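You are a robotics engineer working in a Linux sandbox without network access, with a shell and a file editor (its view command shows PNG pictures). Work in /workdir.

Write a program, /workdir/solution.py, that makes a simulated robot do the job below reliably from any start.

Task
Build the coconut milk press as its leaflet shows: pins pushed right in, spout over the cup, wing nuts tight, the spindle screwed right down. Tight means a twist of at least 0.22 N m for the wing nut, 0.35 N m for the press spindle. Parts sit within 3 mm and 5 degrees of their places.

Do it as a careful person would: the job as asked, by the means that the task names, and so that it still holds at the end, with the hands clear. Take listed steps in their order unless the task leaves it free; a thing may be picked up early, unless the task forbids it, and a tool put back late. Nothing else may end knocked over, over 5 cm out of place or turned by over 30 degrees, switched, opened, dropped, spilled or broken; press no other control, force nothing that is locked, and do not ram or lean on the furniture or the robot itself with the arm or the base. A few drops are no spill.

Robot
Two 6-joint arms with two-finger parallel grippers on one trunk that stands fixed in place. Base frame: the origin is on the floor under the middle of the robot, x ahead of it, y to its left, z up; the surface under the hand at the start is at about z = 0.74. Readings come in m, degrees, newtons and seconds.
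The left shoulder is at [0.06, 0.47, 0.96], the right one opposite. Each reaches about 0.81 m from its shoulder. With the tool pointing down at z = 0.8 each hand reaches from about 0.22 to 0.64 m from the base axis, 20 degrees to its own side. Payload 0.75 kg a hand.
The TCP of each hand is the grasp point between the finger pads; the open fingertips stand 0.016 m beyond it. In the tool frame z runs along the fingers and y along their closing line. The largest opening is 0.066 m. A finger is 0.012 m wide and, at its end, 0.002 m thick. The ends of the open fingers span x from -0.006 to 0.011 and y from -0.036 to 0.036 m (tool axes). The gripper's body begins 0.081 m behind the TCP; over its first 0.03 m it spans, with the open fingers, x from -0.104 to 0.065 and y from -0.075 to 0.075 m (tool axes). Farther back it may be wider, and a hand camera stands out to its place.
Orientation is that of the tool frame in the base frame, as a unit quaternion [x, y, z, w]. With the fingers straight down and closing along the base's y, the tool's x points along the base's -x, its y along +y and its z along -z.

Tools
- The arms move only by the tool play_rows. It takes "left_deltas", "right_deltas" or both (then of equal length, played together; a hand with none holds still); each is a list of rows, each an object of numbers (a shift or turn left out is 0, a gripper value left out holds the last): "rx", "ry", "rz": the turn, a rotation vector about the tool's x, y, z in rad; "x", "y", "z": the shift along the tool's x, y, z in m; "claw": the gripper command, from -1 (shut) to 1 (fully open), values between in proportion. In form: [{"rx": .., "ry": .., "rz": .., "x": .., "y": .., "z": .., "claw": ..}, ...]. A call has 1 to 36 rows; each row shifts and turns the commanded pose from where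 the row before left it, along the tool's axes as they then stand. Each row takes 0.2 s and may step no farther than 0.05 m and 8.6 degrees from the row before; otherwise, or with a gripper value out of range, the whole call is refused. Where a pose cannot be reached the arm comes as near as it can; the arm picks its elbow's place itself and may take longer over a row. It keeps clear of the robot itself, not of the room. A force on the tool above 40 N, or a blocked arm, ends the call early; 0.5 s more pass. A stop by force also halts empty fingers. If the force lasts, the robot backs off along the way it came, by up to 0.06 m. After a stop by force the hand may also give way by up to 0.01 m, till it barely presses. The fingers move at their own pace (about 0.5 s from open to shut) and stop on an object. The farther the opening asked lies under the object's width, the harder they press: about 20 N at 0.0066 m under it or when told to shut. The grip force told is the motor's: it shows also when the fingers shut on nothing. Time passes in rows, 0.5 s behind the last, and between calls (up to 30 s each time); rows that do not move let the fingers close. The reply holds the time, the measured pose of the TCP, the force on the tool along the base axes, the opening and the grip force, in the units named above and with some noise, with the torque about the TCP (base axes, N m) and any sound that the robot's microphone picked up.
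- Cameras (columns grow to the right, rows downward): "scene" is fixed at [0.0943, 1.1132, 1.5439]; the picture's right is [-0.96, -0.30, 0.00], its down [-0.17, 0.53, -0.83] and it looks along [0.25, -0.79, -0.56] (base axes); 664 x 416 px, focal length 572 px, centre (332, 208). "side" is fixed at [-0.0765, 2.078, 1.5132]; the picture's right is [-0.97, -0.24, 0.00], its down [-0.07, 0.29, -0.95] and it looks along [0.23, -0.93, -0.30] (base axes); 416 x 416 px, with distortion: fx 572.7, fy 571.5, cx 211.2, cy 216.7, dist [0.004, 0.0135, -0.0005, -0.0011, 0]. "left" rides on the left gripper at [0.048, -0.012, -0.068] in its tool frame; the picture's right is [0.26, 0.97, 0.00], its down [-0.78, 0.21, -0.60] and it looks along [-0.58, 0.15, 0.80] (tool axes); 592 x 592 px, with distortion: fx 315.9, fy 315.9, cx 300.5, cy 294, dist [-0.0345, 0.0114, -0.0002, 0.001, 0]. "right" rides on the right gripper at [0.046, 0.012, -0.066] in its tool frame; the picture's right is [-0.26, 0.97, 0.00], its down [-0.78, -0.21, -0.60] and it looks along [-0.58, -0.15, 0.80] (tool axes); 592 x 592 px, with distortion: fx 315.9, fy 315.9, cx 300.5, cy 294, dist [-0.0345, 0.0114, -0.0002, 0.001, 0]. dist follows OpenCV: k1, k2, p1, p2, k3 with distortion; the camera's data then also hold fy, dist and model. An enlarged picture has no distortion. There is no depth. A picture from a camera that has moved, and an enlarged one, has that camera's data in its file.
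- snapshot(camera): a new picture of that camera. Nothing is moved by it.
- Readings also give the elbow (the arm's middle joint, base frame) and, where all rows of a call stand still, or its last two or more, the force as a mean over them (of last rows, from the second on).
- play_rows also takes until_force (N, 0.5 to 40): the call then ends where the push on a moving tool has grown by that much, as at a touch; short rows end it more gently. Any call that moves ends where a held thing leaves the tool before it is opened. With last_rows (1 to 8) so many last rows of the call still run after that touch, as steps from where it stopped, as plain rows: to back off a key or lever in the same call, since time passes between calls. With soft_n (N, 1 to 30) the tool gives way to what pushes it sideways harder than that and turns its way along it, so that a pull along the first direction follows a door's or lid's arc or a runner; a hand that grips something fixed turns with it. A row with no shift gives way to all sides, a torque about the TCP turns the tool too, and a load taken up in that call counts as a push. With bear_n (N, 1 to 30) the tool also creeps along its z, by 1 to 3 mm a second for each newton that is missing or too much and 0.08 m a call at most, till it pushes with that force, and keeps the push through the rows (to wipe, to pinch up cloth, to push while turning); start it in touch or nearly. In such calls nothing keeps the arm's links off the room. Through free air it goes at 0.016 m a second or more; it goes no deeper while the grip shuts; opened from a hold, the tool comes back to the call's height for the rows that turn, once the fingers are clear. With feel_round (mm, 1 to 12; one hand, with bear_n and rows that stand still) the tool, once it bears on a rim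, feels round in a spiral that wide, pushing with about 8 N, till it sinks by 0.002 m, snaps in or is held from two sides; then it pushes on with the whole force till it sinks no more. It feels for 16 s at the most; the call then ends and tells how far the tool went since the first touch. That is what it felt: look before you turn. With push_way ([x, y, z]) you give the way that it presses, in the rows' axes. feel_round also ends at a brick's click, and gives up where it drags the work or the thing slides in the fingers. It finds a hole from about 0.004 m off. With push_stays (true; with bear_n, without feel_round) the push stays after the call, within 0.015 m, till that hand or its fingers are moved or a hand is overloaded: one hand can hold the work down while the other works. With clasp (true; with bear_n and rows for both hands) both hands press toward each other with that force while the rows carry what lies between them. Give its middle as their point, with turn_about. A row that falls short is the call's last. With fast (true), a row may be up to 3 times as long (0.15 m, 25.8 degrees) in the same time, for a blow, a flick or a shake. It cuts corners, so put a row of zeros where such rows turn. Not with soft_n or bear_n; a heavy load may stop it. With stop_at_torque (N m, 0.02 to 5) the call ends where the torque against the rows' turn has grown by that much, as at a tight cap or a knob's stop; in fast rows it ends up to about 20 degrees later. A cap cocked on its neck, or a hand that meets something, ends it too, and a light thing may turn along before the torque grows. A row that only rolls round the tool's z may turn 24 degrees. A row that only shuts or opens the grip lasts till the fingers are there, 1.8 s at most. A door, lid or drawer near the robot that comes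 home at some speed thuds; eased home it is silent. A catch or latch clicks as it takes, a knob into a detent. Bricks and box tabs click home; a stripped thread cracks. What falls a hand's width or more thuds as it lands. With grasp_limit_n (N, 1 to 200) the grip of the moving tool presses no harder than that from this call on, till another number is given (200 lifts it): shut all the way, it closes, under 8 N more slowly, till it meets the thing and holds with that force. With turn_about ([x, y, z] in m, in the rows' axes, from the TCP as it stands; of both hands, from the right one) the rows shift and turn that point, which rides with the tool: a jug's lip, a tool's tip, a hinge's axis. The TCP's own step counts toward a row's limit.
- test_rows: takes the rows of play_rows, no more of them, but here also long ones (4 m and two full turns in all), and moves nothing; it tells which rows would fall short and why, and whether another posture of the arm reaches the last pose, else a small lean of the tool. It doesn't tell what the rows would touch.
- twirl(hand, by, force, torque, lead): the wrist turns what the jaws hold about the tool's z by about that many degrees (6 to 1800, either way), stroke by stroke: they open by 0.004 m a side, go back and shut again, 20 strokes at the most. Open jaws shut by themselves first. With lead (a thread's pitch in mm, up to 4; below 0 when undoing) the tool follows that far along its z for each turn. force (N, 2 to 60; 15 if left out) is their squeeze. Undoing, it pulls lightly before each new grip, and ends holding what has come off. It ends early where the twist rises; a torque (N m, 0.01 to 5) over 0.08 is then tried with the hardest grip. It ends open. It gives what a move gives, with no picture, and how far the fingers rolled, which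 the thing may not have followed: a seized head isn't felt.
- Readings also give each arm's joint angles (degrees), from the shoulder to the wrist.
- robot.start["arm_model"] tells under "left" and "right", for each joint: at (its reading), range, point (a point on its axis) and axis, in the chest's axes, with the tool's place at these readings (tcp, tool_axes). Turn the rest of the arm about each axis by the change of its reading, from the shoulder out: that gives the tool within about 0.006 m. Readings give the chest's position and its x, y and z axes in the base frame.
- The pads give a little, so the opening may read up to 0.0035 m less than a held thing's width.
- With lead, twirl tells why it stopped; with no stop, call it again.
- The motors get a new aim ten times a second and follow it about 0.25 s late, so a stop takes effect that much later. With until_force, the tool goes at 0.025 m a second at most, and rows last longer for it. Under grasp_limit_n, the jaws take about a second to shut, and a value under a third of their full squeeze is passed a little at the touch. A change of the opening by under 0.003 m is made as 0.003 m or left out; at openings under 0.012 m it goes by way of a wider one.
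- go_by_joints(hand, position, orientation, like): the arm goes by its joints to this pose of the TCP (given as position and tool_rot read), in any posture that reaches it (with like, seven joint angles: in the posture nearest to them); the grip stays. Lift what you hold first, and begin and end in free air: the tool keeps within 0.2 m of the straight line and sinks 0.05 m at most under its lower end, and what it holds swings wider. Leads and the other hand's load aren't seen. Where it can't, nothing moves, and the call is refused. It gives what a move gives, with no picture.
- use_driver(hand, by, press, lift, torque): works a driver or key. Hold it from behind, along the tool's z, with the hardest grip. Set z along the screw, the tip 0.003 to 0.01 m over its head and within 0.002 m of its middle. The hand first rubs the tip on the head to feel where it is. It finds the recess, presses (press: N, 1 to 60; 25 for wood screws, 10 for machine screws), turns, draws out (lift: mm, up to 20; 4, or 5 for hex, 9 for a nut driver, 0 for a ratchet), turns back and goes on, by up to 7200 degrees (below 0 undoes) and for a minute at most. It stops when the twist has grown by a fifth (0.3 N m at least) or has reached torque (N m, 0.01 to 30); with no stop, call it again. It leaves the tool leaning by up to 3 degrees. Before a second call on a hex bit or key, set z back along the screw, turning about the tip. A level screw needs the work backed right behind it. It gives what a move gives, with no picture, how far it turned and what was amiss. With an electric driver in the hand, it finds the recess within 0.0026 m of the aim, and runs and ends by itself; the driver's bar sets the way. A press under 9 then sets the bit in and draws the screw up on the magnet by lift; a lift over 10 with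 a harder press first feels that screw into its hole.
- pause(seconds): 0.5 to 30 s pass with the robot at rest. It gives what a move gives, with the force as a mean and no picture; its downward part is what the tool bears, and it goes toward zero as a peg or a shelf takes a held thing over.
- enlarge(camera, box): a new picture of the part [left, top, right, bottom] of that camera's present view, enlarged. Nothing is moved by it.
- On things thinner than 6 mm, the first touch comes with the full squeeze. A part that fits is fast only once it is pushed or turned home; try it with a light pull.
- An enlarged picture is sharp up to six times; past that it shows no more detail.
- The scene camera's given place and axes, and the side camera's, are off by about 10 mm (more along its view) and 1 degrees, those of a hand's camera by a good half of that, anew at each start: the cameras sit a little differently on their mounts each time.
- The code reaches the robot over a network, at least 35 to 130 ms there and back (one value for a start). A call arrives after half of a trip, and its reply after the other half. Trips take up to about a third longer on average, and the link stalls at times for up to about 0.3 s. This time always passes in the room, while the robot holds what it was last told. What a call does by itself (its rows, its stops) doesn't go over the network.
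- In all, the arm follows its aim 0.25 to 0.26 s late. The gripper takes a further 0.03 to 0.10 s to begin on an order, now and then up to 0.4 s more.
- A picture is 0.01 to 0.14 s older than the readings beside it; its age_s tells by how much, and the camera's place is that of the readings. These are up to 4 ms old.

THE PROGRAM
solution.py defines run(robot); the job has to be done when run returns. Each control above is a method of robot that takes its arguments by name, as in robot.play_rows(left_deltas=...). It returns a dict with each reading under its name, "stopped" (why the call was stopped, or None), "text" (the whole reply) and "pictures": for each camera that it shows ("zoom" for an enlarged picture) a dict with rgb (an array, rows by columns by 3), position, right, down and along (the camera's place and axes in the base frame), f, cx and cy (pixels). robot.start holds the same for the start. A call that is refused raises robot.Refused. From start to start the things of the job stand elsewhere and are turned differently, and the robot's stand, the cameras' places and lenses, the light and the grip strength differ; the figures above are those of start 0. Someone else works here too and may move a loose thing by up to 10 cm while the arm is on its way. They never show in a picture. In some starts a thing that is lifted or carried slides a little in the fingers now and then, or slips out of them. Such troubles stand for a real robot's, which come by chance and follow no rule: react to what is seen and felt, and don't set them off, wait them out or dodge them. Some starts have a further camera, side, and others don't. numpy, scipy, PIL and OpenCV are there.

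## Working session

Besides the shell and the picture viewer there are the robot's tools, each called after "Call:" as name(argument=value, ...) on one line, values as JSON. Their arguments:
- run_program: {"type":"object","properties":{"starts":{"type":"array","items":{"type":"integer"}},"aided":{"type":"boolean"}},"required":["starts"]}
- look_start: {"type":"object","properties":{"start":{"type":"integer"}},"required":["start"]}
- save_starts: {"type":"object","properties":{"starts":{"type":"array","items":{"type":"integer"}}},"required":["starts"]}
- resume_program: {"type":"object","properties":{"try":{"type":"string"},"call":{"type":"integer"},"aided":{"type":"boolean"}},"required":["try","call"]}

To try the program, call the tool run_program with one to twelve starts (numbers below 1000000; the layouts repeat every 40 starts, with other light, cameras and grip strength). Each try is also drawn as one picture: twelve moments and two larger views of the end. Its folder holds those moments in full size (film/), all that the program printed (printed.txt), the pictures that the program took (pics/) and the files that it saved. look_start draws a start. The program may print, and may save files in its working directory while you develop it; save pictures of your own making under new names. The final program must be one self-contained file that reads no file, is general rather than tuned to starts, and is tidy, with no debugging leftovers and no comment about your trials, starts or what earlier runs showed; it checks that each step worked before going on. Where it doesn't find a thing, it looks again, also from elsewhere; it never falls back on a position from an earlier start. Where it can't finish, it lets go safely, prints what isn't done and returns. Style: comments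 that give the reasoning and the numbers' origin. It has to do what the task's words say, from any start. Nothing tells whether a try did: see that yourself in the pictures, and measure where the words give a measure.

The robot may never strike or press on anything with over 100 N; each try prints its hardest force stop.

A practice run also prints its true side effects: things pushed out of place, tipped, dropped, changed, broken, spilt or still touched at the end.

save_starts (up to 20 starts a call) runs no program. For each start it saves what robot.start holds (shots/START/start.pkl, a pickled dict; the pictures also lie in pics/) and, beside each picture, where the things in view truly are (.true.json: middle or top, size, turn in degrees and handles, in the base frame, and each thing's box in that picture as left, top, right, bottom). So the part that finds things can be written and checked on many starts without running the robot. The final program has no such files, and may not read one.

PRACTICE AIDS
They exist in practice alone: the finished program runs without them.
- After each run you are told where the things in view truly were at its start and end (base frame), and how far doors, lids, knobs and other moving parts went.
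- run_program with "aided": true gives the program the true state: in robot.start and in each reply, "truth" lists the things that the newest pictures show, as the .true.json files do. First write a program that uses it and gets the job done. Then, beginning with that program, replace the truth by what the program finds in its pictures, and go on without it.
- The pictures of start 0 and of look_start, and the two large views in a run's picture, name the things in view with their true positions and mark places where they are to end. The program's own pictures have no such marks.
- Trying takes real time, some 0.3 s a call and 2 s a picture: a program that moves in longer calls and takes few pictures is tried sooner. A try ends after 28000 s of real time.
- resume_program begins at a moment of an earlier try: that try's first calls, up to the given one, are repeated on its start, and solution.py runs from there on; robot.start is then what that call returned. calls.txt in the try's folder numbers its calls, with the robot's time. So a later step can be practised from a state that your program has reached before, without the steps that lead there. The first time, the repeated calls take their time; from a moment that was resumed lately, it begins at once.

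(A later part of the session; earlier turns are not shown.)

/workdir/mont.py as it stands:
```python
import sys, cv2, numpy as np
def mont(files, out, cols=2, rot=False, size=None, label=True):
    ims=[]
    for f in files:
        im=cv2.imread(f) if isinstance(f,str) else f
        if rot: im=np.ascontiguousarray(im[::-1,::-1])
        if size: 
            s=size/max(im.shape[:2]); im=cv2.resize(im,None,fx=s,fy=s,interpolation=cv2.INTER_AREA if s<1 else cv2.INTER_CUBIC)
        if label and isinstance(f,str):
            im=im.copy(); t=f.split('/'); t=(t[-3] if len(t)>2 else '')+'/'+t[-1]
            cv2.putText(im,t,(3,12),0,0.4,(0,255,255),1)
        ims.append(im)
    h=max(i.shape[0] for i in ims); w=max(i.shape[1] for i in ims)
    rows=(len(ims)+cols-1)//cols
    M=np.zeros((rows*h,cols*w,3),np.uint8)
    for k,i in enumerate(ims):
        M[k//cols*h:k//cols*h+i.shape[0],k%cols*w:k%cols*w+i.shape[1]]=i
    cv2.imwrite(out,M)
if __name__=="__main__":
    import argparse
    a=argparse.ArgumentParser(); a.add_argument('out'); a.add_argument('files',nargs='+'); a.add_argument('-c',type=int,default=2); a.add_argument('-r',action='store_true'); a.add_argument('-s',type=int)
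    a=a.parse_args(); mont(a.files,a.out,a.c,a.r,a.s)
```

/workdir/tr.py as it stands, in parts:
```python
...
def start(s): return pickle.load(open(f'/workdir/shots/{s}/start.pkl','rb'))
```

```bash
cd /workdir; ls runs/004_start0/pics/*.png; P=runs/004_start0/pics; python3 mont.py v/a.png $P/00{1,3,4,6}_left.png -s 450 -c 4
```

```text
runs/004_start0/pics/000_left.png
runs/004_start0/pics/000_right.png
runs/004_start0/pics/000_scene.png
runs/004_start0/pics/000_side.png
runs/004_start0/pics/074_left.png
runs/004_start0/pics/076_left.png
runs/004_start0/pics/078_left.png
runs/004_start0/pics/080_left.png
runs/004_start0/pics/082_left.png
runs/004_start0/pics/085_left.png[ WARN:0@0.011] global loadsave.cpp:275 findDecoder imread_('runs/004_start0/pics/001_left.png'): can't open/read file: check file path/integrity
Traceback (most recent call last):
  File "/workdir/mont.py", line 22, in <module>
    a=a.parse_args(); mont(a.files,a.out,a.c,a.r,a.s)
                      ~~~~^^^^^^^^^^^^^^^^^^^^^^^^^^^
  File "/workdir/mont.py", line 8, in mont
    s=size/max(im.shape[:2]); im=cv2.resize(im,None,fx=s,fy=s,interpolation=cv2.INTER_AREA if s<1 else cv2.INTER_CUBIC)
               ^^^^^^^^
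AttributeError: 'NoneType' object has no attribute 'shape'
```

View /workdir/v/a.png

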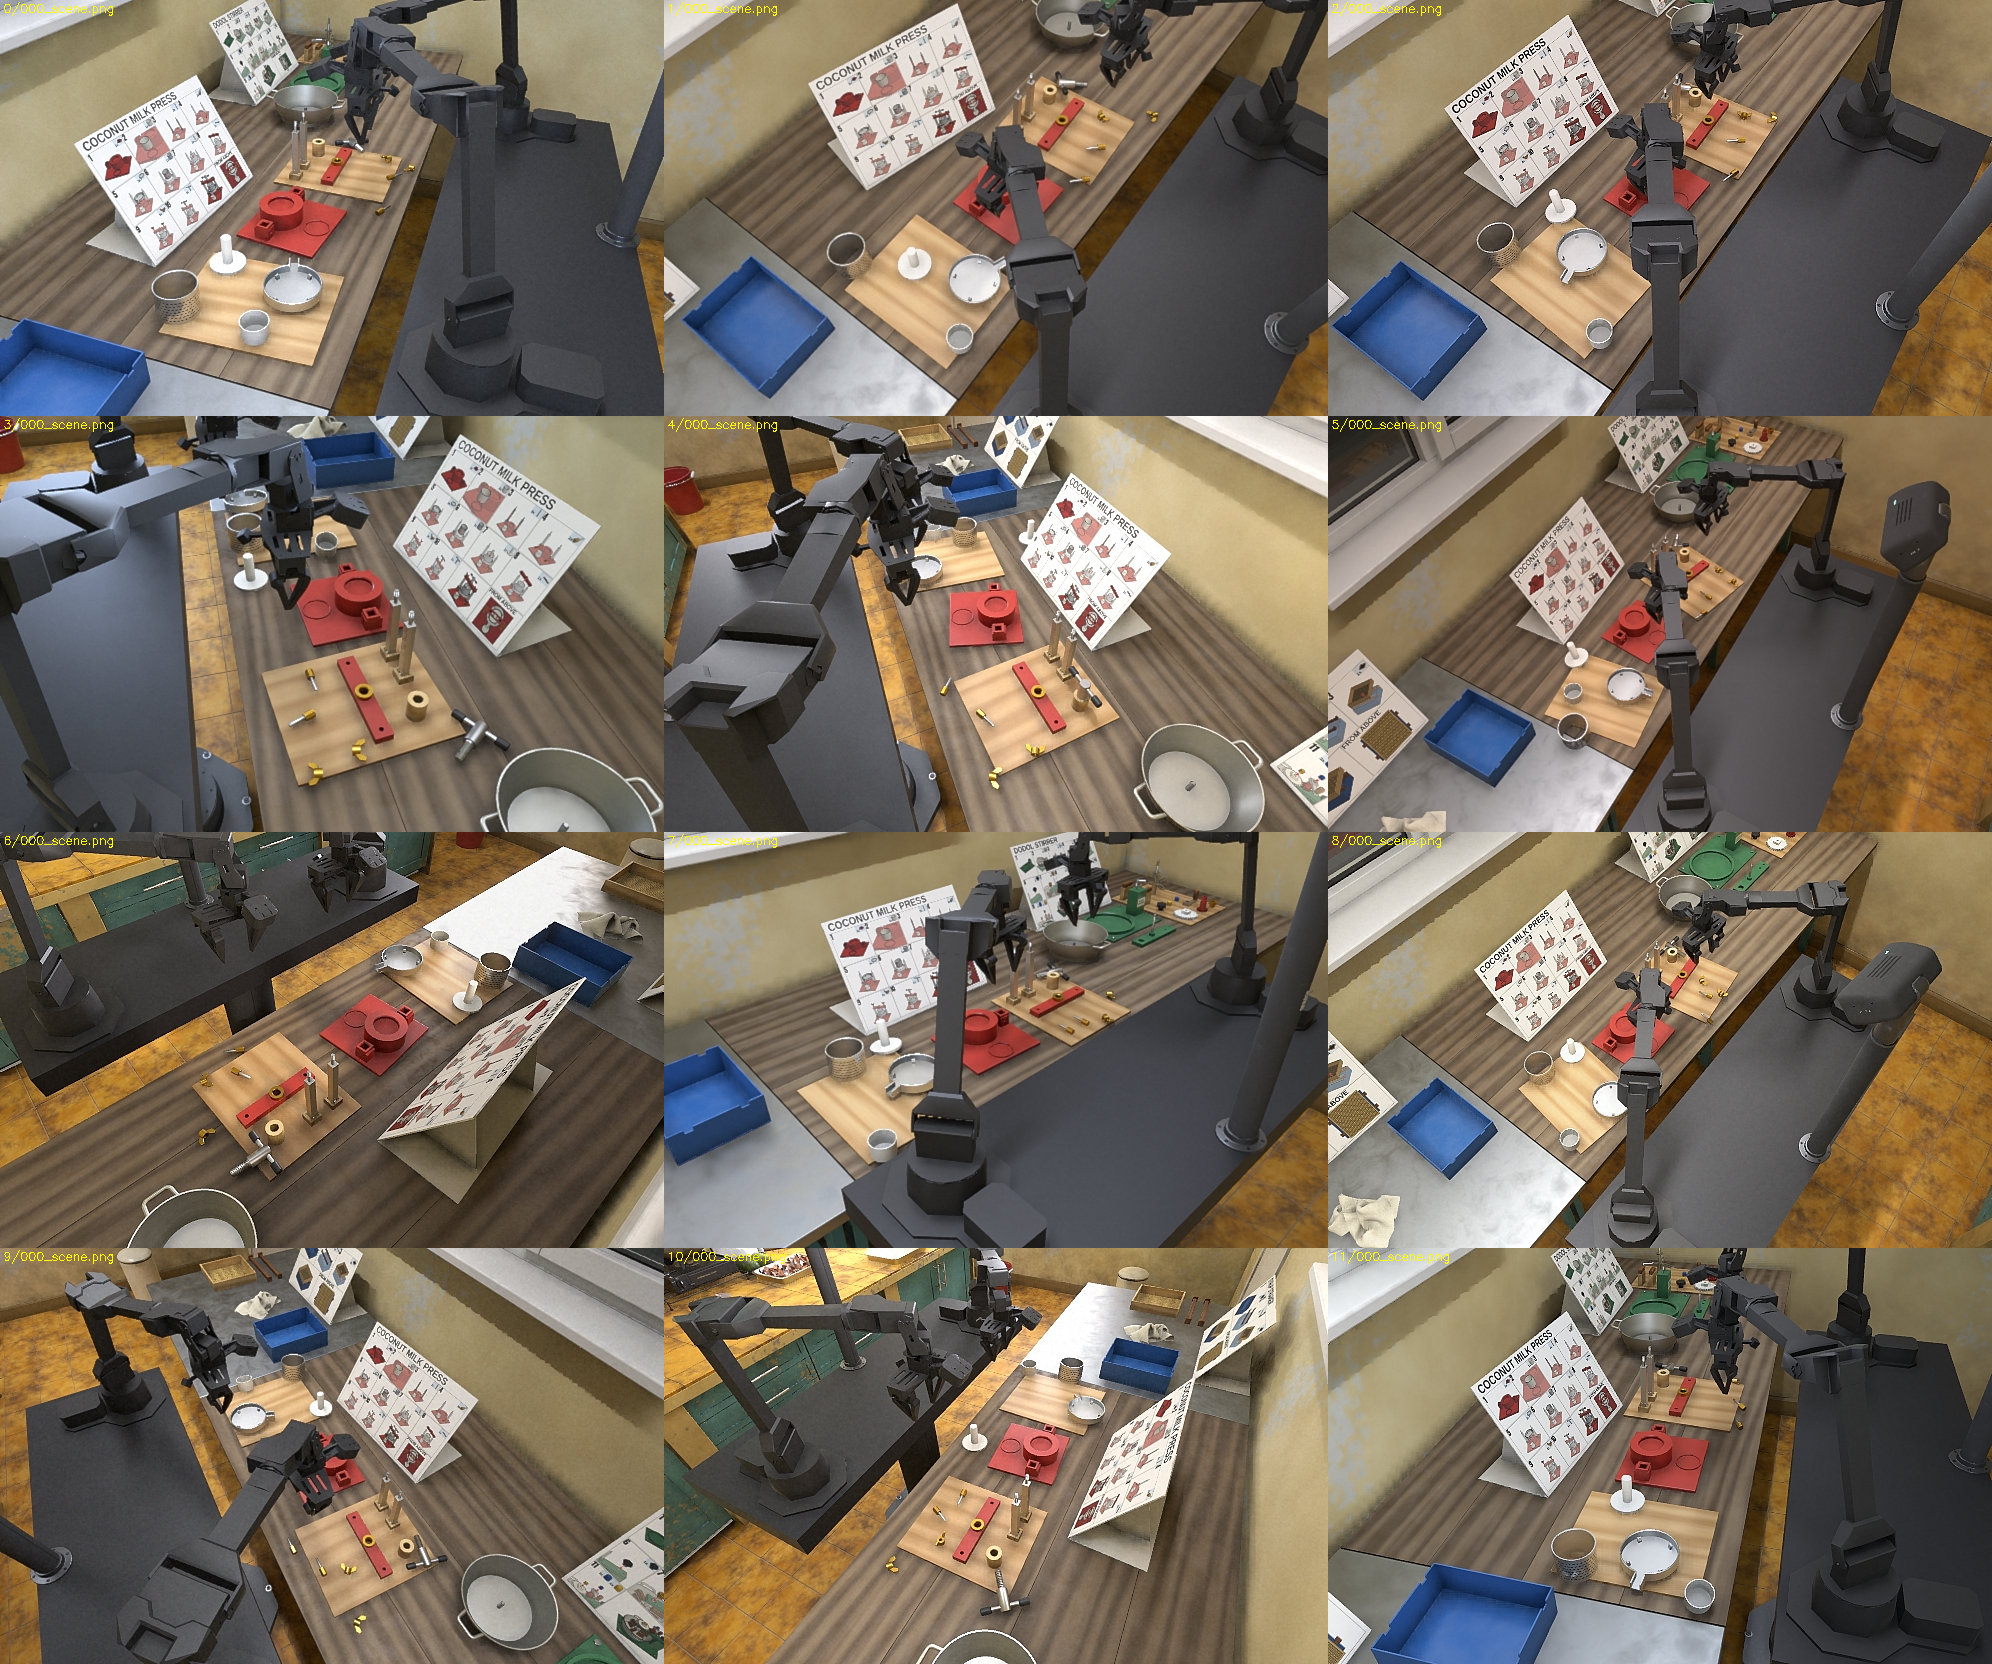

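```bash
cd /workdir; rm v/*; P=runs/004_start0/pics; python3 mont.py v/f1.png $P/0{74,78,80,85}_left.png -s 450 -c 4
```

```text
(no output)
```

View /workdir/v/f1.png

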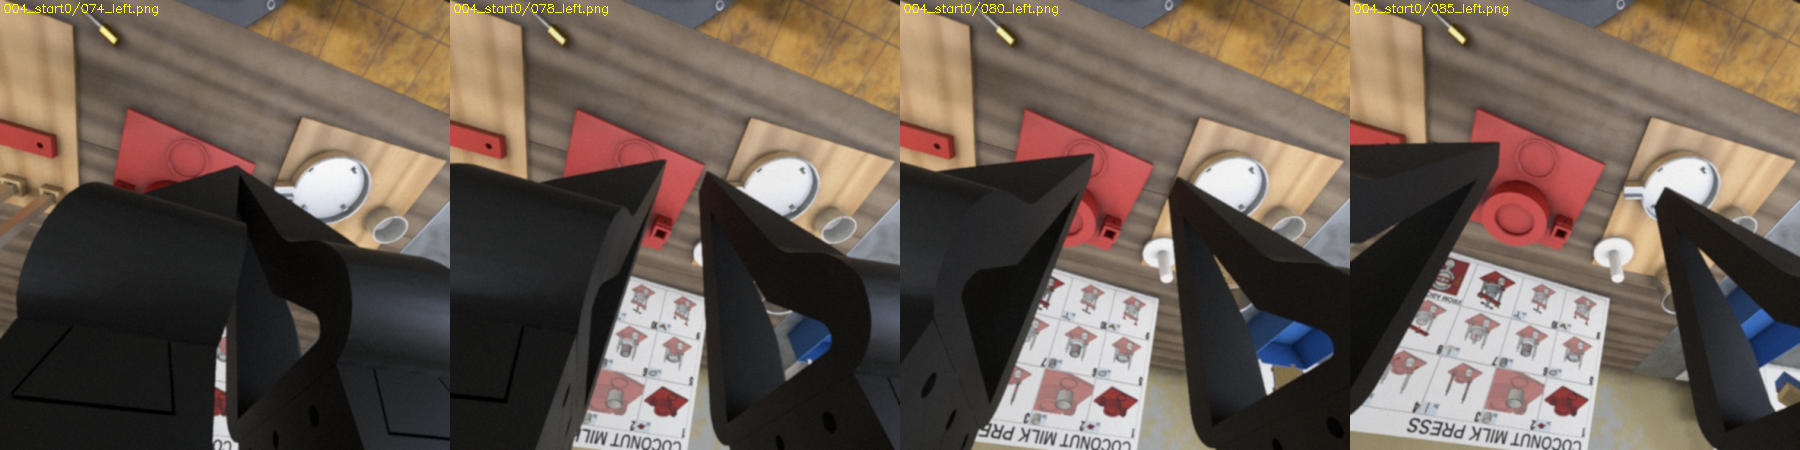

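```bash
mkdir -p /workdir/dev && cd /workdir/dev && cat > k0.py <<'EOF'
# early experiment helpers (not the final program)
import numpy as np, pickle, cv2, time
from scipy.spatial.transform import Rotation as Rot
np.set_printoptions(precision=4,suppress=True,linewidth=200)
D=np.pi/180
def rot(v): return Rot.from_rotvec(v).as_matrix()
def logr(R): return Rot.from_matrix(R).as_rotvec()
def Rx(a): return rot([a,0,0])
def Ry(a): return rot([0,a,0])
def Rz(a): return rot([0,0,a])
def pose(R=np.eye(3),p=(0,0,0)):
    T=np.eye(4); T[:3,:3]=R; T[:3,3]=p; return T
def inv(T): return pose(T[:3,:3].T,-T[:3,:3].T@T[:3,3])
def unit(v): v=np.asarray(v,float); return v/np.linalg.norm(v)
L1=np.hypot(.3,.06); A0=np.arctan2(.06,.3); L2=.3; L3=.1997
LO=np.array([-175,-104,2,-175,-105,-175])*D; HI=np.array([175,70,178,175,126,175])*D
def sh(h): return np.array([.06,.47 if h=='left' else -.47,.96])
def qof(r,h):
    j=np.array(r[h+'_joint angles'])*D; s=-1 if h=='left' else 1
    return np.array([s*j[0],j[1],j[3],s*j[4],j[5],s*j[6]])
def Tof(r,h): return pose(Rot.from_quat(r[h+'_tool_rot']).as_matrix(),r[h+'_position'])
def fk(h,q,jac=False):
    R1=Rz(q[0]); S=sh(h); E=S+R1@Ry(q[1]+A0)@[0,0,L1]; R3=R1@Ry(q[1]+q[2]); W=E+R3[:,2]*L2
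    R4=R3@Rz(q[3]); R=R4@Ry(q[4])@Rz(q[5]); p=W+R[:,2]*L3
    if not jac: return pose(R,p)
    ax=np.array([[0,0,1],R1[:,1],R1[:,1],R3[:,2],R4[:,1],R[:,2]]); pt=np.array([S,S,E,W,W,W])
    return pose(R,p),np.vstack([np.cross(ax,p-pt).T,ax.T]),ax,pt
def ik(h,T,flip=False):
    W=T[:3,3]-T[:3,2]*L3-sh(h); q1=np.arctan2(W[1],W[0]); r=np.hypot(W[0],W[1]); d=np.linalg.norm(W)
    c=(d*d-L1*L1-L2*L2)/(2*L1*L2)
    if abs(c)>1: return None
    e=np.arccos(c); a=np.arctan2(r,W[2])-np.arctan2(L2*np.sin(e),L1+L2*np.cos(e))
    q2=a-A0; q3=e+A0; M=(Rz(q1)@Ry(q2+q3)).T@T[:3,:3]; s=-1 if flip else 1
    q=np.array([q1,q2,q3,np.arctan2(s*M[1,2],s*M[0,2]),s*np.arccos(M[2,2]),np.arctan2(s*M[2,1],-s*M[2,0])])
    return q if np.all(q>=LO) and np.all(q<=HI) else None
def down(yaw=0,tilt=0,toward=None):
    R=Rz(yaw)@np.diag([-1.,1,-1])
    t=yaw if toward is None else toward
    return rot(np.array([np.sin(t),-np.cos(t),0])*tilt)@R
CAM={'left':np.array([.048,-.012,-.068]),'right':np.array([.046,.012,-.066])}
def look(h,X,dist,R):
    return pose(R,np.array(X)-R@(CAM[h]+dist*unit([-.22,0,.98])))
class Bot:
    def __init__(s,robot):
        s.r=robot; s.last=robot.start; s.cmd={h:Tof(robot.start,h) for h in('left','right')}; s.log=[]; s.pics=[]
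    def q(s,h): return qof(s.last,h)
    def T(s,h): return Tof(s.last,h)
    def play(s,h,Ts,claw=None,**kw):
        rows=[]; c=s.cmd[h]
        for T in Ts:
            d=inv(c)@T; v=logr(d[:3,:3]); c=T
            rows.append(dict(x=d[0,3],y=d[1,3],z=d[2,3],rx=v[0],ry=v[1],rz=v[2]))
            rows[-1]={k:float(x) for k,x in rows[-1].items()}
            if claw is not None: rows[-1]['claw']=float(claw)
        for i in range(0,len(rows),36):
            s.last=s.r.play_rows(**{h+'_deltas':rows[i:i+36]},**kw)
            if s.last['stopped']: print('STOP',s.last['stopped']); break
        s.cmd[h]=c; s.log.append((h,c,{k:v for k,v in s.last.items() if k not in('pictures',)}))
        return s.last
    def grip(s,h,w,**kw): return s.play(h,[s.cmd[h]],claw=w/.033-1,**kw)
    def line(s,h,T,step=.03,**kw):
        c=s.cmd[h]; v=logr(c[:3,:3].T@T[:3,:3]); d=T[:3,3]-c[:3,3]
        n=int(max(np.linalg.norm(d)/step,np.linalg.norm(v)/(8*D)))+1
        return s.play(h,[pose(c[:3,:3]@rot(v*t),c[:3,3]+d*t) for t in np.arange(1,n+1)/n],**kw)
    def joint(s,h,T,**kw):
        a=ik(h,s.cmd[h]); b=ik(h,T)
        if b is None: print('unreachable',h,T[:3,3]); return None
        n=1
        while True:
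            Ts=[fk(h,a+(b-a)*t) for t in np.arange(n+1)/n]
            ds=[inv(u)@v for u,v in zip(Ts,Ts[1:])]
            if all(np.linalg.norm(d[:3,3])<.045 and np.linalg.norm(logr(d[:3,:3]))<8.3*D for d in ds): break
            n+=1
        return s.play(h,Ts[1:],**kw)
    def shot(s,cam,X=None,half=None,tag='',box=None):
        if X is not None:
            if cam in CAM:
                p0=s.r.start['pictures'][cam]; M=inv(Tof(s.r.start,cam))@pose(np.array([p0['right'],p0['down'],p0['along']]).T,p0['position']); C=s.T(cam)@M
            else:
                p0=s.r.start['pictures'][cam]; C=pose(np.array([p0['right'],p0['down'],p0['along']]).T,p0['position'])
            x=inv(C)@[*X,1]; u=p0['cx']+p0['f']*x[0]/x[2]; v=p0['cy']+p0['f']*x[1]/x[2]; k=p0['f']*half/x[2]
            H,W=p0['rgb'].shape[:2]
            box=[int(np.clip(u-k,0,W-20)),int(np.clip(v-k,0,H-20)),int(np.clip(u+k,20,W)),int(np.clip(v+k,20,H))]
        r=s.r.snapshot(camera=cam) if box is None else s.r.enlarge(camera=cam,box=box)
        p=dict(list(r['pictures'].values())[0]); p['png']=cv2.imencode('.png',p.pop('rgb'))[1]
        p.update(cam=cam,tag=tag,read={k:v for k,v in s.last.items() if k not in('pictures','text','arm_model')},cmd=dict(s.cmd),truth=r.get('truth'))
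        s.pics.append(p); return p
    def save(s): pickle.dump(dict(log=s.log,pics=s.pics,start=s.r.start),open('data.pkl','wb'))
def find(truth,name): return [t for t in truth if t['name']==name]
EOF
python3 -c "
import sys; sys.path.append('/workdir')
from k0 import *; from tr import *
for s in range(0,40,8):
  S=start(s)
  for h in CAM:
    m=S['arm_model'][h]; q=qof({h+'_joint angles':m['at']},h); T=fk(h,q); print(s,h,(T[:3,3]-[0,0,.96]-m['tcp'])*1e3, logr(T[:3,:3]@np.array(m['tool_axes']))/D, (ik(h,T)-q).max(), (inv(Tof(S,h))@[*S['pictures'][h]['position'],1])[:3])
"
cd ..; cat > solution.py <<'EOF'
import sys; sys.path.append('/workdir/dev')
from k0 import *
def run(robot):
    t0=time.time(); b=Bot(robot); tr=robot.start['truth']
    tr=tr['things'] if isinstance(tr,dict) else tr
    B=np.array(find(tr,'press base')[0]['centre']); rng=np.random.default_rng(1)
    park=lambda h:pose(down(0),[.33,.42 if h=='left' else -.42,1.05])
    for h,o in(('left','right'),('right','left')):
        b.joint(o,park(o)); n=0
        while n<26:
            hd=np.arctan2(*(B-sh(h))[[1,0]])
            R=down(hd+rng.uniform(-130,130)*D,rng.uniform(0,50)*D,hd+rng.uniform(-60,60)*D)
            T=look(h,B,rng.uniform(.24,.40),R)
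            q=ik(h,T)
            if q is None or T[2,3]<.95 or q[2]<25*D or q[4]<15*D or T[0,3]>.52: continue
            a=b.q(h)
            if min(fk(h,a+(q-a)*t)[2,3] for t in np.linspace(0,1,20))<.945: continue
            b.joint(h,T); b.play(h,[T]); b.shot(h,B,.15,'base'); n+=1
    b.save(); print('wall',t0%1000,time.time()-t0)
EOF
```

```text
0 left [ 0.2084 -0.293  -0.077 ] [-0.0012  0.044  -0.0455] 3.3306690738754696e-16 [ 0.0481 -0.0124 -0.0681]
0 right [ 0.2688  0.2754 -0.0634] [0.0046 0.0414 0.0441] 4.440892098500626e-16 [ 0.0463  0.0117 -0.0645]
8 left [ 0.1133 -0.3275 -0.2337] [-0.008   0.0478 -0.0441] 1.5543122344752192e-15 [ 0.0479 -0.013  -0.0681]
8 right [ 0.1924  0.304  -0.0146] [0.0044 0.0485 0.0519] 1.1102230246251565e-16 [ 0.0476  0.0122 -0.0662]
16 left [ 0.2488 -0.3795 -0.0003] [-0.0008  0.0479 -0.0368] 2.220446049250313e-16 [ 0.048  -0.0123 -0.068 ]
16 right [ 0.25    0.3109 -0.1343] [0.0064 0.0434 0.0521] 4.440892098500626e-16 [ 0.0476  0.0124 -0.0668]
24 left [ 0.0891 -0.3241 -0.2439] [ 0.0018  0.0472 -0.043 ] 3.3306690738754696e-16 [ 0.0481 -0.0125 -0.0682]
24 right [0.3655 0.1833 0.0511] [0.0038 0.0495 0.041 ] 4.440892098500626e-16 [ 0.0477  0.0125 -0.0664]
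32 left [ 0.2445 -0.3328  0.0009] [-0.0021  0.0408 -0.0453] 2.220446049250313e-16 [ 0.0473 -0.0131 -0.0682]
32 right [ 0.1587  0.326  -0.0888] [0.0006 0.0435 0.0446] 2.220446049250313e-16 [ 0.0475  0.0126 -0.0664]
```

Call:
run_program(starts=[0,23,7], aided=true)

```text
start 0: the simulator could not run this start; take another

start 23: the program ran to its end; ended at 215 s after 158 calls; force stops 0; side effects: none; picture: runs/005_start23/film.png
truly, at the start (base frame, m): press base middle [0.406, -0.003, 0.768], turned -80.0 degrees; white milk cup middle [0.355, 0.375, 0.767], turned -28.0 degrees; drip pan middle [0.337, 0.243, 0.763], turned 95.0 degrees; press basket middle [0.631, 0.309, 0.772], turned 32.0 degrees; press plunger middle [0.467, 0.343, 0.785], turned -2.0 degrees; press post middle [0.524, -0.203, 0.831], turned -84.0 degrees; locking pin middle [0.29, -0.16, 0.747], turned -20.0 degrees; press post middle [0.531, -0.262, 0.831], turned -84.0 degrees; locking pin middle [0.355, -0.21, 0.755], turned -153.0 degrees; press crosshead middle [0.444, -0.297, 0.761], turned -84.0 degrees; wing nut middle [0.315, -0.393, 0.756], turned 65.0 degrees; wing nut middle [0.389, -0.342, 0.756], turned 113.0 degrees; press spindle middle [0.565, -0.41, 0.76], turned 134.0 degrees; press basket board middle [0.391, 0.28, 0.744], turned -86.0 degrees; press frame board middle [0.434, -0.298, 0.765], turned -84.0 degrees; press leaflet middle [0.77, -0.043, 0.873], turned -91.0 degrees
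truly, at the end (base frame, m): press base middle [0.406, -0.003, 0.768], turned -80.0 degrees; white milk cup middle [0.355, 0.375, 0.767], turned -28.0 degrees; drip pan middle [0.337, 0.243, 0.763], turned 95.0 degrees; press basket middle [0.631, 0.309, 0.772], turned 32.0 degrees; press plunger middle [0.467, 0.343, 0.785], turned -2.0 degrees; press post middle [0.524, -0.203, 0.831], turned -84.0 degrees; locking pin middle [0.29, -0.16, 0.747], turned -20.0 degrees; press post middle [0.531, -0.262, 0.831], turned -84.0 degrees; locking pin middle [0.355, -0.21, 0.755], turned -153.0 degrees; press crosshead middle [0.444, -0.297, 0.761], turned -84.0 degrees; wing nut middle [0.315, -0.393, 0.756], turned 65.0 degrees; wing nut middle [0.389, -0.342, 0.756], turned 113.0 degrees; press spindle middle [0.565, -0.41, 0.76], turned 134.0 degrees; press basket board middle [0.391, 0.28, 0.744], turned -86.0 degrees; press frame board middle [0.434, -0.298, 0.765], turned -84.0 degrees; press leaflet middle [0.77, -0.043, 0.873], turned -91.0 degrees
wall 417.6314129829407 177.42520022392273

start 7: the program ran to its end; ended at 201 s after 158 calls; force stops 0; side effects: none; picture: runs/005_start7/film.png
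truly, at the start (base frame, m): press base middle [0.432, 0.056, 0.768], turned -93.0 degrees; white milk cup middle [0.275, 0.464, 0.767], turned -144.0 degrees; drip pan middle [0.421, 0.293, 0.763], turned -167.0 degrees; press basket middle [0.558, 0.377, 0.78], turned 95.0 degrees; press plunger middle [0.583, 0.258, 0.783], turned -118.0 degrees; press post middle [0.52, -0.13, 0.831], turned -90.0 degrees; locking pin middle [0.326, -0.13, 0.755], turned -90.0 degrees; press post middle [0.52, -0.19, 0.831], turned -90.0 degrees; locking pin middle [0.326, -0.19, 0.755], turned -90.0 degrees; press crosshead middle [0.43, -0.215, 0.761], turned -90.0 degrees; wing nut middle [0.282, -0.247, 0.756], turned -15.0 degrees; wing nut middle [0.362, -0.367, 0.748], turned -41.0 degrees; press spindle middle [0.555, -0.313, 0.76], turned -16.0 degrees; press frame board middle [0.42, -0.215, 0.765], turned -90.0 degrees; press basket board middle [0.42, 0.377, 0.744], turned -90.0 degrees; press leaflet middle [0.756, 0.053, 0.873], turned -90.0 degrees
truly, at the end (base frame, m): press base middle [0.432, 0.056, 0.768], turned -93.0 degrees; white milk cup middle [0.275, 0.464, 0.767], turned -144.0 degrees; drip pan middle [0.421, 0.293, 0.763], turned -167.0 degrees; press basket middle [0.558, 0.377, 0.78], turned 95.0 degrees; press plunger middle [0.583, 0.258, 0.783], turned -118.0 degrees; press post middle [0.52, -0.13, 0.831], turned -90.0 degrees; locking pin middle [0.326, -0.13, 0.755], turned -90.0 degrees; press post middle [0.52, -0.19, 0.831], turned -90.0 degrees; locking pin middle [0.326, -0.19, 0.755], turned -90.0 degrees; press crosshead middle [0.43, -0.215, 0.761], turned -90.0 degrees; wing nut middle [0.282, -0.247, 0.756], turned -15.0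 degrees; wing nut middle [0.362, -0.367, 0.748], turned -41.0 degrees; press spindle middle [0.555, -0.313, 0.76], turned -16.0 degrees; press basket board middle [0.42, 0.377, 0.744], turned -90.0 degrees; press frame board middle [0.42, -0.215, 0.765], turned -90.0 degrees
wall 417.509724855423 170.24204897880554
```

```bash
cd /workdir; tail -n 3 runs/00[5-7]*/printed.txt
```

```text
==> runs/005_start0/printed.txt <==

==> runs/005_start23/printed.txt <==
wall 417.6314129829407 177.42520022392273

==> runs/005_start7/printed.txt <==
wall 417.509724855423 170.24204897880554
```

```bash
cd /workdir; ls -la --time-style=full-iso runs/005_start0 | head; ls runs/005_start0/pics | tail -3; ls -la --time-style=full-iso runs/005_start0/pics | tail -2; tail -3 runs/005_start0/calls.txt; ps aux | grep -v grep | grep -i python | head; python3 - <<'EOF'
import json,glob
import numpy as np
f=sorted(glob.glob('/workdir/runs/005_start0/pics/*zoom.json'))
print(len(f)); p=json.load(open(f[-1])); print(p)
EOF
```

```text
total 28
drwxr-xr-x 4 agent agent  4096 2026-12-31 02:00:16.993828055 +0000 .
drwxr-xr-x 7 agent agent  4096 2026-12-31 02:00:16.901828051 +0000 ..
drwxr-xr-x 2 agent agent 12288 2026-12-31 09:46:56.975009048 +0000 .link
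drwxr-xr-x 2 agent agent  4096 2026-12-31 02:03:07.729786818 +0000 pics
-rw-r--r-- 1 agent agent     0 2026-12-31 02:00:16.961828054 +0000 printed.txt
-rw-r--r-- 1 agent agent   962 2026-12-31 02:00:16.701828043 +0000 solution.py
176_zoom.png
180_zoom.json
180_zoom.png
-rw-r--r-- 1 agent agent    195 1970-01-01 00:00:00.000000000 +0000 180_zoom.json
-rw-r--r-- 1 agent agent 505978 1970-01-01 00:00:00.000000000 +0000 180_zoom.png
50
{'position': [0.254, 0.018, 0.9838], 'right': [0.5256, 0.5749, 0.627], 'down': [0.1399, -0.7855, 0.6029], 'along': [0.8391, -0.2292, -0.4933], 'f': 581.4, 'cx': 248.6, 'cy': 562.1, 'age_s': 0.03}tail: cannot open 'runs/005_start0/calls.txt' for reading: No such file or directory
```

```bash
cd /workdir/dev; cat >> k0.py <<'EOF'
def watchdog(sec):
    import threading, os, sys, faulthandler
    def bark():
        print('WATCHDOG after',sec,'s'); faulthandler.dump_traceback(file=sys.stdout); sys.stdout.flush(); os._exit(3)
    t=threading.Timer(sec,bark); t.daemon=True; t.start()
EOF
python3 - <<'EOF'
import sys,json; sys.path.append('/workdir')
from k0 import *; from tr import *
S=start(0); p0=S['pictures']['right']; C=lambda p:pose(np.array([p['right'],p['down'],p['along']]).T,p['position'])
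M=inv(Tof(S,'right'))@C(p0); p=json.load(open('/workdir/runs/005_start0/pics/180_zoom.json'))
print('tool z at last picture',(C(p)@inv(M))[2,3],'(loop rejected every path with a point under 0.945)')
EOF
P=../runs/005_start23/pics; python3 ../mont.py ../v/g1.png $(ls $P/*zoom.png | awk 'NR%4==1' | head -12) -c 6 -s 300
```

```text
tool z at last picture 0.94440134917 (loop rejected every path with a point under 0.945)
```

View /workdir/v/g1.png

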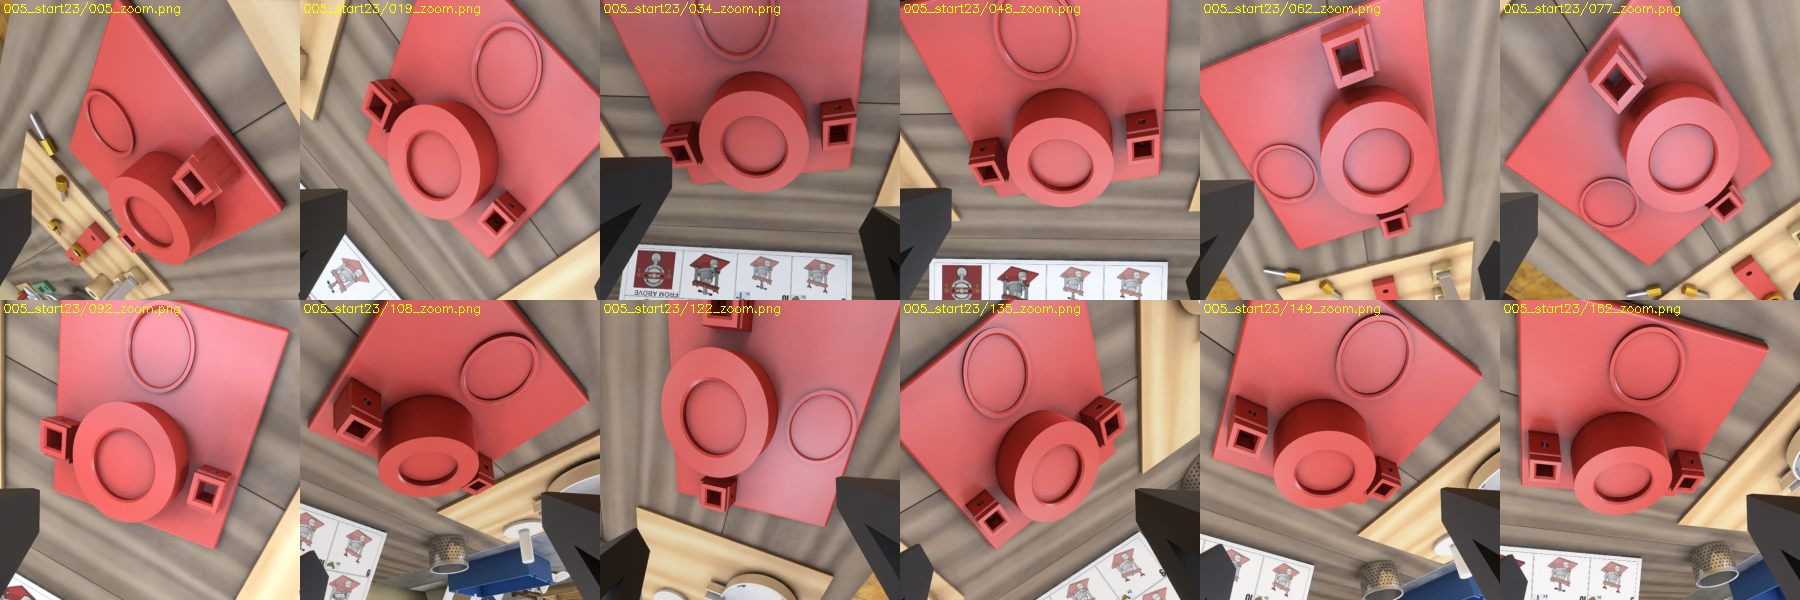

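```bash
cd /workdir; cat > solution.py <<'EOF'
import sys; sys.path.append('/workdir/dev')
from k0 import *
def run(robot):
    watchdog(900)
    t0=time.time(); b=Bot(robot); tr=robot.start['truth']
    tr=tr['things'] if isinstance(tr,dict) else tr
    rng=np.random.default_rng(2)
    park=lambda h:pose(down(0),[.33,.42 if h=='left' else -.42,1.05])
    for h in CAM: b.joint(h,park(h))
    plan={'left':[('white milk cup',.05),('drip pan',.095),('press basket',.07),('press plunger',.065)],
          'right':[('press post',.1),('locking pin',.04),('wing nut',.04),('press crosshead',.11),('press spindle',.075)]}
    for h in CAM:
        for name,half in plan[h]:
            n=0; things=find(tr,name)
            for _ in range(3000):
                if n>=7: break
                B=np.array(things[n%len(things)]['centre'])
                hd=np.arctan2(*(B-sh(h))[[1,0]])
                R=down(hd+rng.uniform(-130,130)*D,rng.uniform(10,65)*D,hd+rng.uniform(-90,90)*D)
                T=look(h,B,rng.uniform(.2,.36),R)
                q=ik(h,T)
                if q is None or T[2,3]<.96 or q[2]<25*D or q[4]<15*D or T[0,3]>.58 or T[0,3]<.25: continue
                a=ik(h,b.cmd[h])
                if min(fk(h,a+(q-a)*t)[2,3] for t in np.linspace(0,1,20))<.955: continue
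                b.joint(h,T); b.play(h,[T]); b.shot(h,B,half+.012,name); n+=1
        b.joint(h,park(h))
    # the right gripper seen by the left camera, level and square on
    G=np.array([.36,-.12,1.0])
    Tl=look('left',G+[0,0,.08],.36,down(-75*D,80*D,-75*D)); b.joint('left',Tl)
    for yaw in (15,105,-75):
        b.joint('right',pose(down(yaw*D),G)); b.play('right',[b.cmd['right']])
        b.shot('left',G+[0,0,.08],.15,'hand'); b.shot('left',G+[0,0,.025],.06,'hand')
    b.grip('right',0.0)
    for yaw in (15,105):
        b.joint('right',pose(down(yaw*D),G)); b.play('right',[b.cmd['right']])
        b.shot('left',G+[0,0,.08],.15,'hand'); b.shot('left',G+[0,0,.025],.06,'hand')
    b.joint('left',park('left')); b.joint('right',pose(down(0),[.4,-.25,1.0]))
    for w in (0.,.016,.033,.05,.066):
        for h in CAM:
            b.grip(h,w); b.shot(h,tag='finger')
    b.save(); print('wall',time.time()-t0)
EOF
cat > dev/dry.py <<'EOF'
EOF
```

```text
(no output)
```

Call:
run_program(starts=[4,10], aided=true)

```text
start 4: the program ran to its end; ended at 293 s after 222 calls; force stops 0; side effects: none; picture: runs/006_start4/film.png
truly, at the start (base frame, m): press base middle [0.481, 0.071, 0.768], turned -108.0 degrees; white milk cup middle [0.457, 0.504, 0.764], turned 18.0 degrees; drip pan middle [0.359, 0.316, 0.763], turned -76.0 degrees; press basket middle [0.548, 0.438, 0.78], turned 79.0 degrees; press plunger middle [0.762, 0.365, 0.777], turned -115.0 degrees; press post middle [0.585, -0.128, 0.831], turned -87.0 degrees; locking pin middle [0.315, -0.108, 0.747], turned -42.0 degrees; press post middle [0.588, -0.188, 0.831], turned -87.0 degrees; locking pin middle [0.368, -0.228, 0.755], turned -158.0 degrees; press crosshead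 middle [0.5, -0.219, 0.761], turned -87.0 degrees; wing nut middle [0.34, -0.353, 0.749], turned 56.0 degrees; wing nut middle [0.437, -0.334, 0.756], turned 150.0 degrees; press spindle middle [0.578, -0.274, 0.793], turned -87.0 degrees; press basket board middle [0.469, 0.358, 0.744], turned -96.0 degrees; press frame board middle [0.49, -0.219, 0.765], turned -87.0 degrees
truly, at the end (base frame, m): press base middle [0.481, 0.071, 0.768], turned -108.0 degrees; white milk cup middle [0.457, 0.504, 0.764], turned 18.0 degrees; drip pan middle [0.359, 0.316, 0.763], turned -76.0 degrees; press basket middle [0.548, 0.438, 0.78], turned 79.0 degrees; press plunger middle [0.762, 0.365, 0.777], turned -115.0 degrees; press post middle [0.585, -0.128, 0.831], turned -87.0 degrees; locking pin middle [0.315, -0.108, 0.747], turned -42.0 degrees; press post middle [0.588, -0.188, 0.831], turned -87.0 degrees; locking pin middle [0.368, -0.228, 0.755], turned -158.0 degrees; press crosshead middle [0.5, -0.219, 0.761], turned -87.0 degrees; wing nut middle [0.34, -0.353, 0.749], turned 56.0 degrees; wing nut middle [0.437, -0.334, 0.756], turned 150.0 degrees; press spindle middle [0.578, -0.274, 0.793], turned -87.0 degrees; press frame board middle [0.49, -0.219, 0.765], turned -87.0 degrees; press basket board middle [0.469, 0.358, 0.744], turned -96.0 degrees; stirrer pan middle [0.68, -0.515, 0.776], turned -90.0 degrees
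wall 256.1498465538025

start 10: the program ran to its end; ended at 330 s after 237 calls; force stops 0; side effects: none; picture: runs/006_start10/film.png
truly, at the start (base frame, m): press base middle [0.498, -0.043, 0.768], turned -84.0 degrees; white milk cup middle [0.323, 0.346, 0.767], turned -26.0 degrees; drip pan middle [0.584, 0.211, 0.763], turned -141.0 degrees; press basket middle [0.473, 0.385, 0.777], turned 21.0 degrees; press plunger middle [0.327, -0.079, 0.777], turned -174.0 degrees; press post middle [0.579, -0.265, 0.831], turned -88.0 degrees; locking pin middle [0.404, -0.288, 0.755], turned -171.0 degrees; press post middle [0.581, -0.325, 0.831], turned -88.0 degrees; locking pin middle [0.383, -0.36, 0.755], turned -114.0 degrees; press crosshead middle [0.491, -0.353, 0.761], turned -88.0 degrees; wing nut middle [0.358, -0.527, 0.748], turned 140.0 degrees; wing nut middle [0.428, -0.424, 0.759], turned -88.0 degrees; press spindle middle [0.617, -0.47, 0.762], turned 38.0 degrees; press basket board middle [0.47, 0.225, 0.744], turned -90.0 degrees; press frame board middle [0.481, -0.353, 0.765], turned -88.0 degrees
truly, at the end (base frame, m): press base middle [0.498, -0.043, 0.768], turned -84.0 degrees; white milk cup middle [0.323, 0.346, 0.767], turned -26.0 degrees; drip pan middle [0.584, 0.211, 0.763], turned -141.0 degrees; press basket middle [0.473, 0.385, 0.777], turned 21.0 degrees; press plunger middle [0.327, -0.079, 0.777], turned -174.0 degrees; press post middle [0.579, -0.265, 0.831], turned -88.0 degrees; locking pin middle [0.404, -0.288, 0.755], turned -171.0 degrees; press post middle [0.581, -0.325, 0.831], turned -88.0 degrees; locking pin middle [0.383, -0.36, 0.755], turned -114.0 degrees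; press crosshead middle [0.491, -0.353, 0.761], turned -88.0 degrees; wing nut middle [0.358, -0.527, 0.748], turned 140.0 degrees; wing nut middle [0.428, -0.424, 0.759], turned -88.0 degrees; press spindle middle [0.617, -0.47, 0.762], turned 38.0 degrees; press frame board middle [0.481, -0.353, 0.765], turned -88.0 degrees; press basket board middle [0.47, 0.225, 0.744], turned -90.0 degrees
wall 277.2981164455414
```

```bash
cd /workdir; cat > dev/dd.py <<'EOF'
import pickle, cv2, numpy as np, sys
sys.path.append('/workdir')
from mont import mont
def load(run):
    d=pickle.load(open(f'/workdir/runs/{run}/data.pkl','rb'))
    for p in d['pics']: p['rgb']=cv2.imdecode(p['png'],1)
    return d
def bgr(p): return np.ascontiguousarray(p['rgb'][...,::-1])
def lab(im,t):
    im=im.copy(); cv2.putText(im,str(t),(5,25),0,.8,(0,255,255),2); return im
EOF
cd dev; python3 -c "
from dd import *
ims=[]
for run in ('006_start4','006_start10'):
    d=load(run); print(run,[(i,p['tag'][:11]) for i,p in enumerate(d['pics']) if i==0 or p['tag']!=d['pics'][i-1]['tag']])
    ims.append([lab(bgr(p),i) for i,p in enumerate(d['pics'])])
mont([ims[0][i] for i in (0,1,7,8,9,14,15,21)]+[ims[1][i] for i in (0,7,8,9,14,15,21,22)],'../v/h1.png',cols=4,size=400)
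"
```

```text
006_start4 [(0, 'white milk '), (7, 'drip pan'), (14, 'press baske'), (21, 'press plung'), (23, 'press post'), (30, 'locking pin'), (37, 'wing nut'), (44, 'press cross'), (51, 'press spind'), (58, 'hand'), (68, 'finger')]
006_start10 [(0, 'white milk '), (7, 'drip pan'), (14, 'press baske'), (21, 'press plung'), (28, 'press post'), (35, 'locking pin'), (42, 'wing nut'), (49, 'press cross'), (56, 'press spind'), (63, 'hand'), (73, 'finger')]
```

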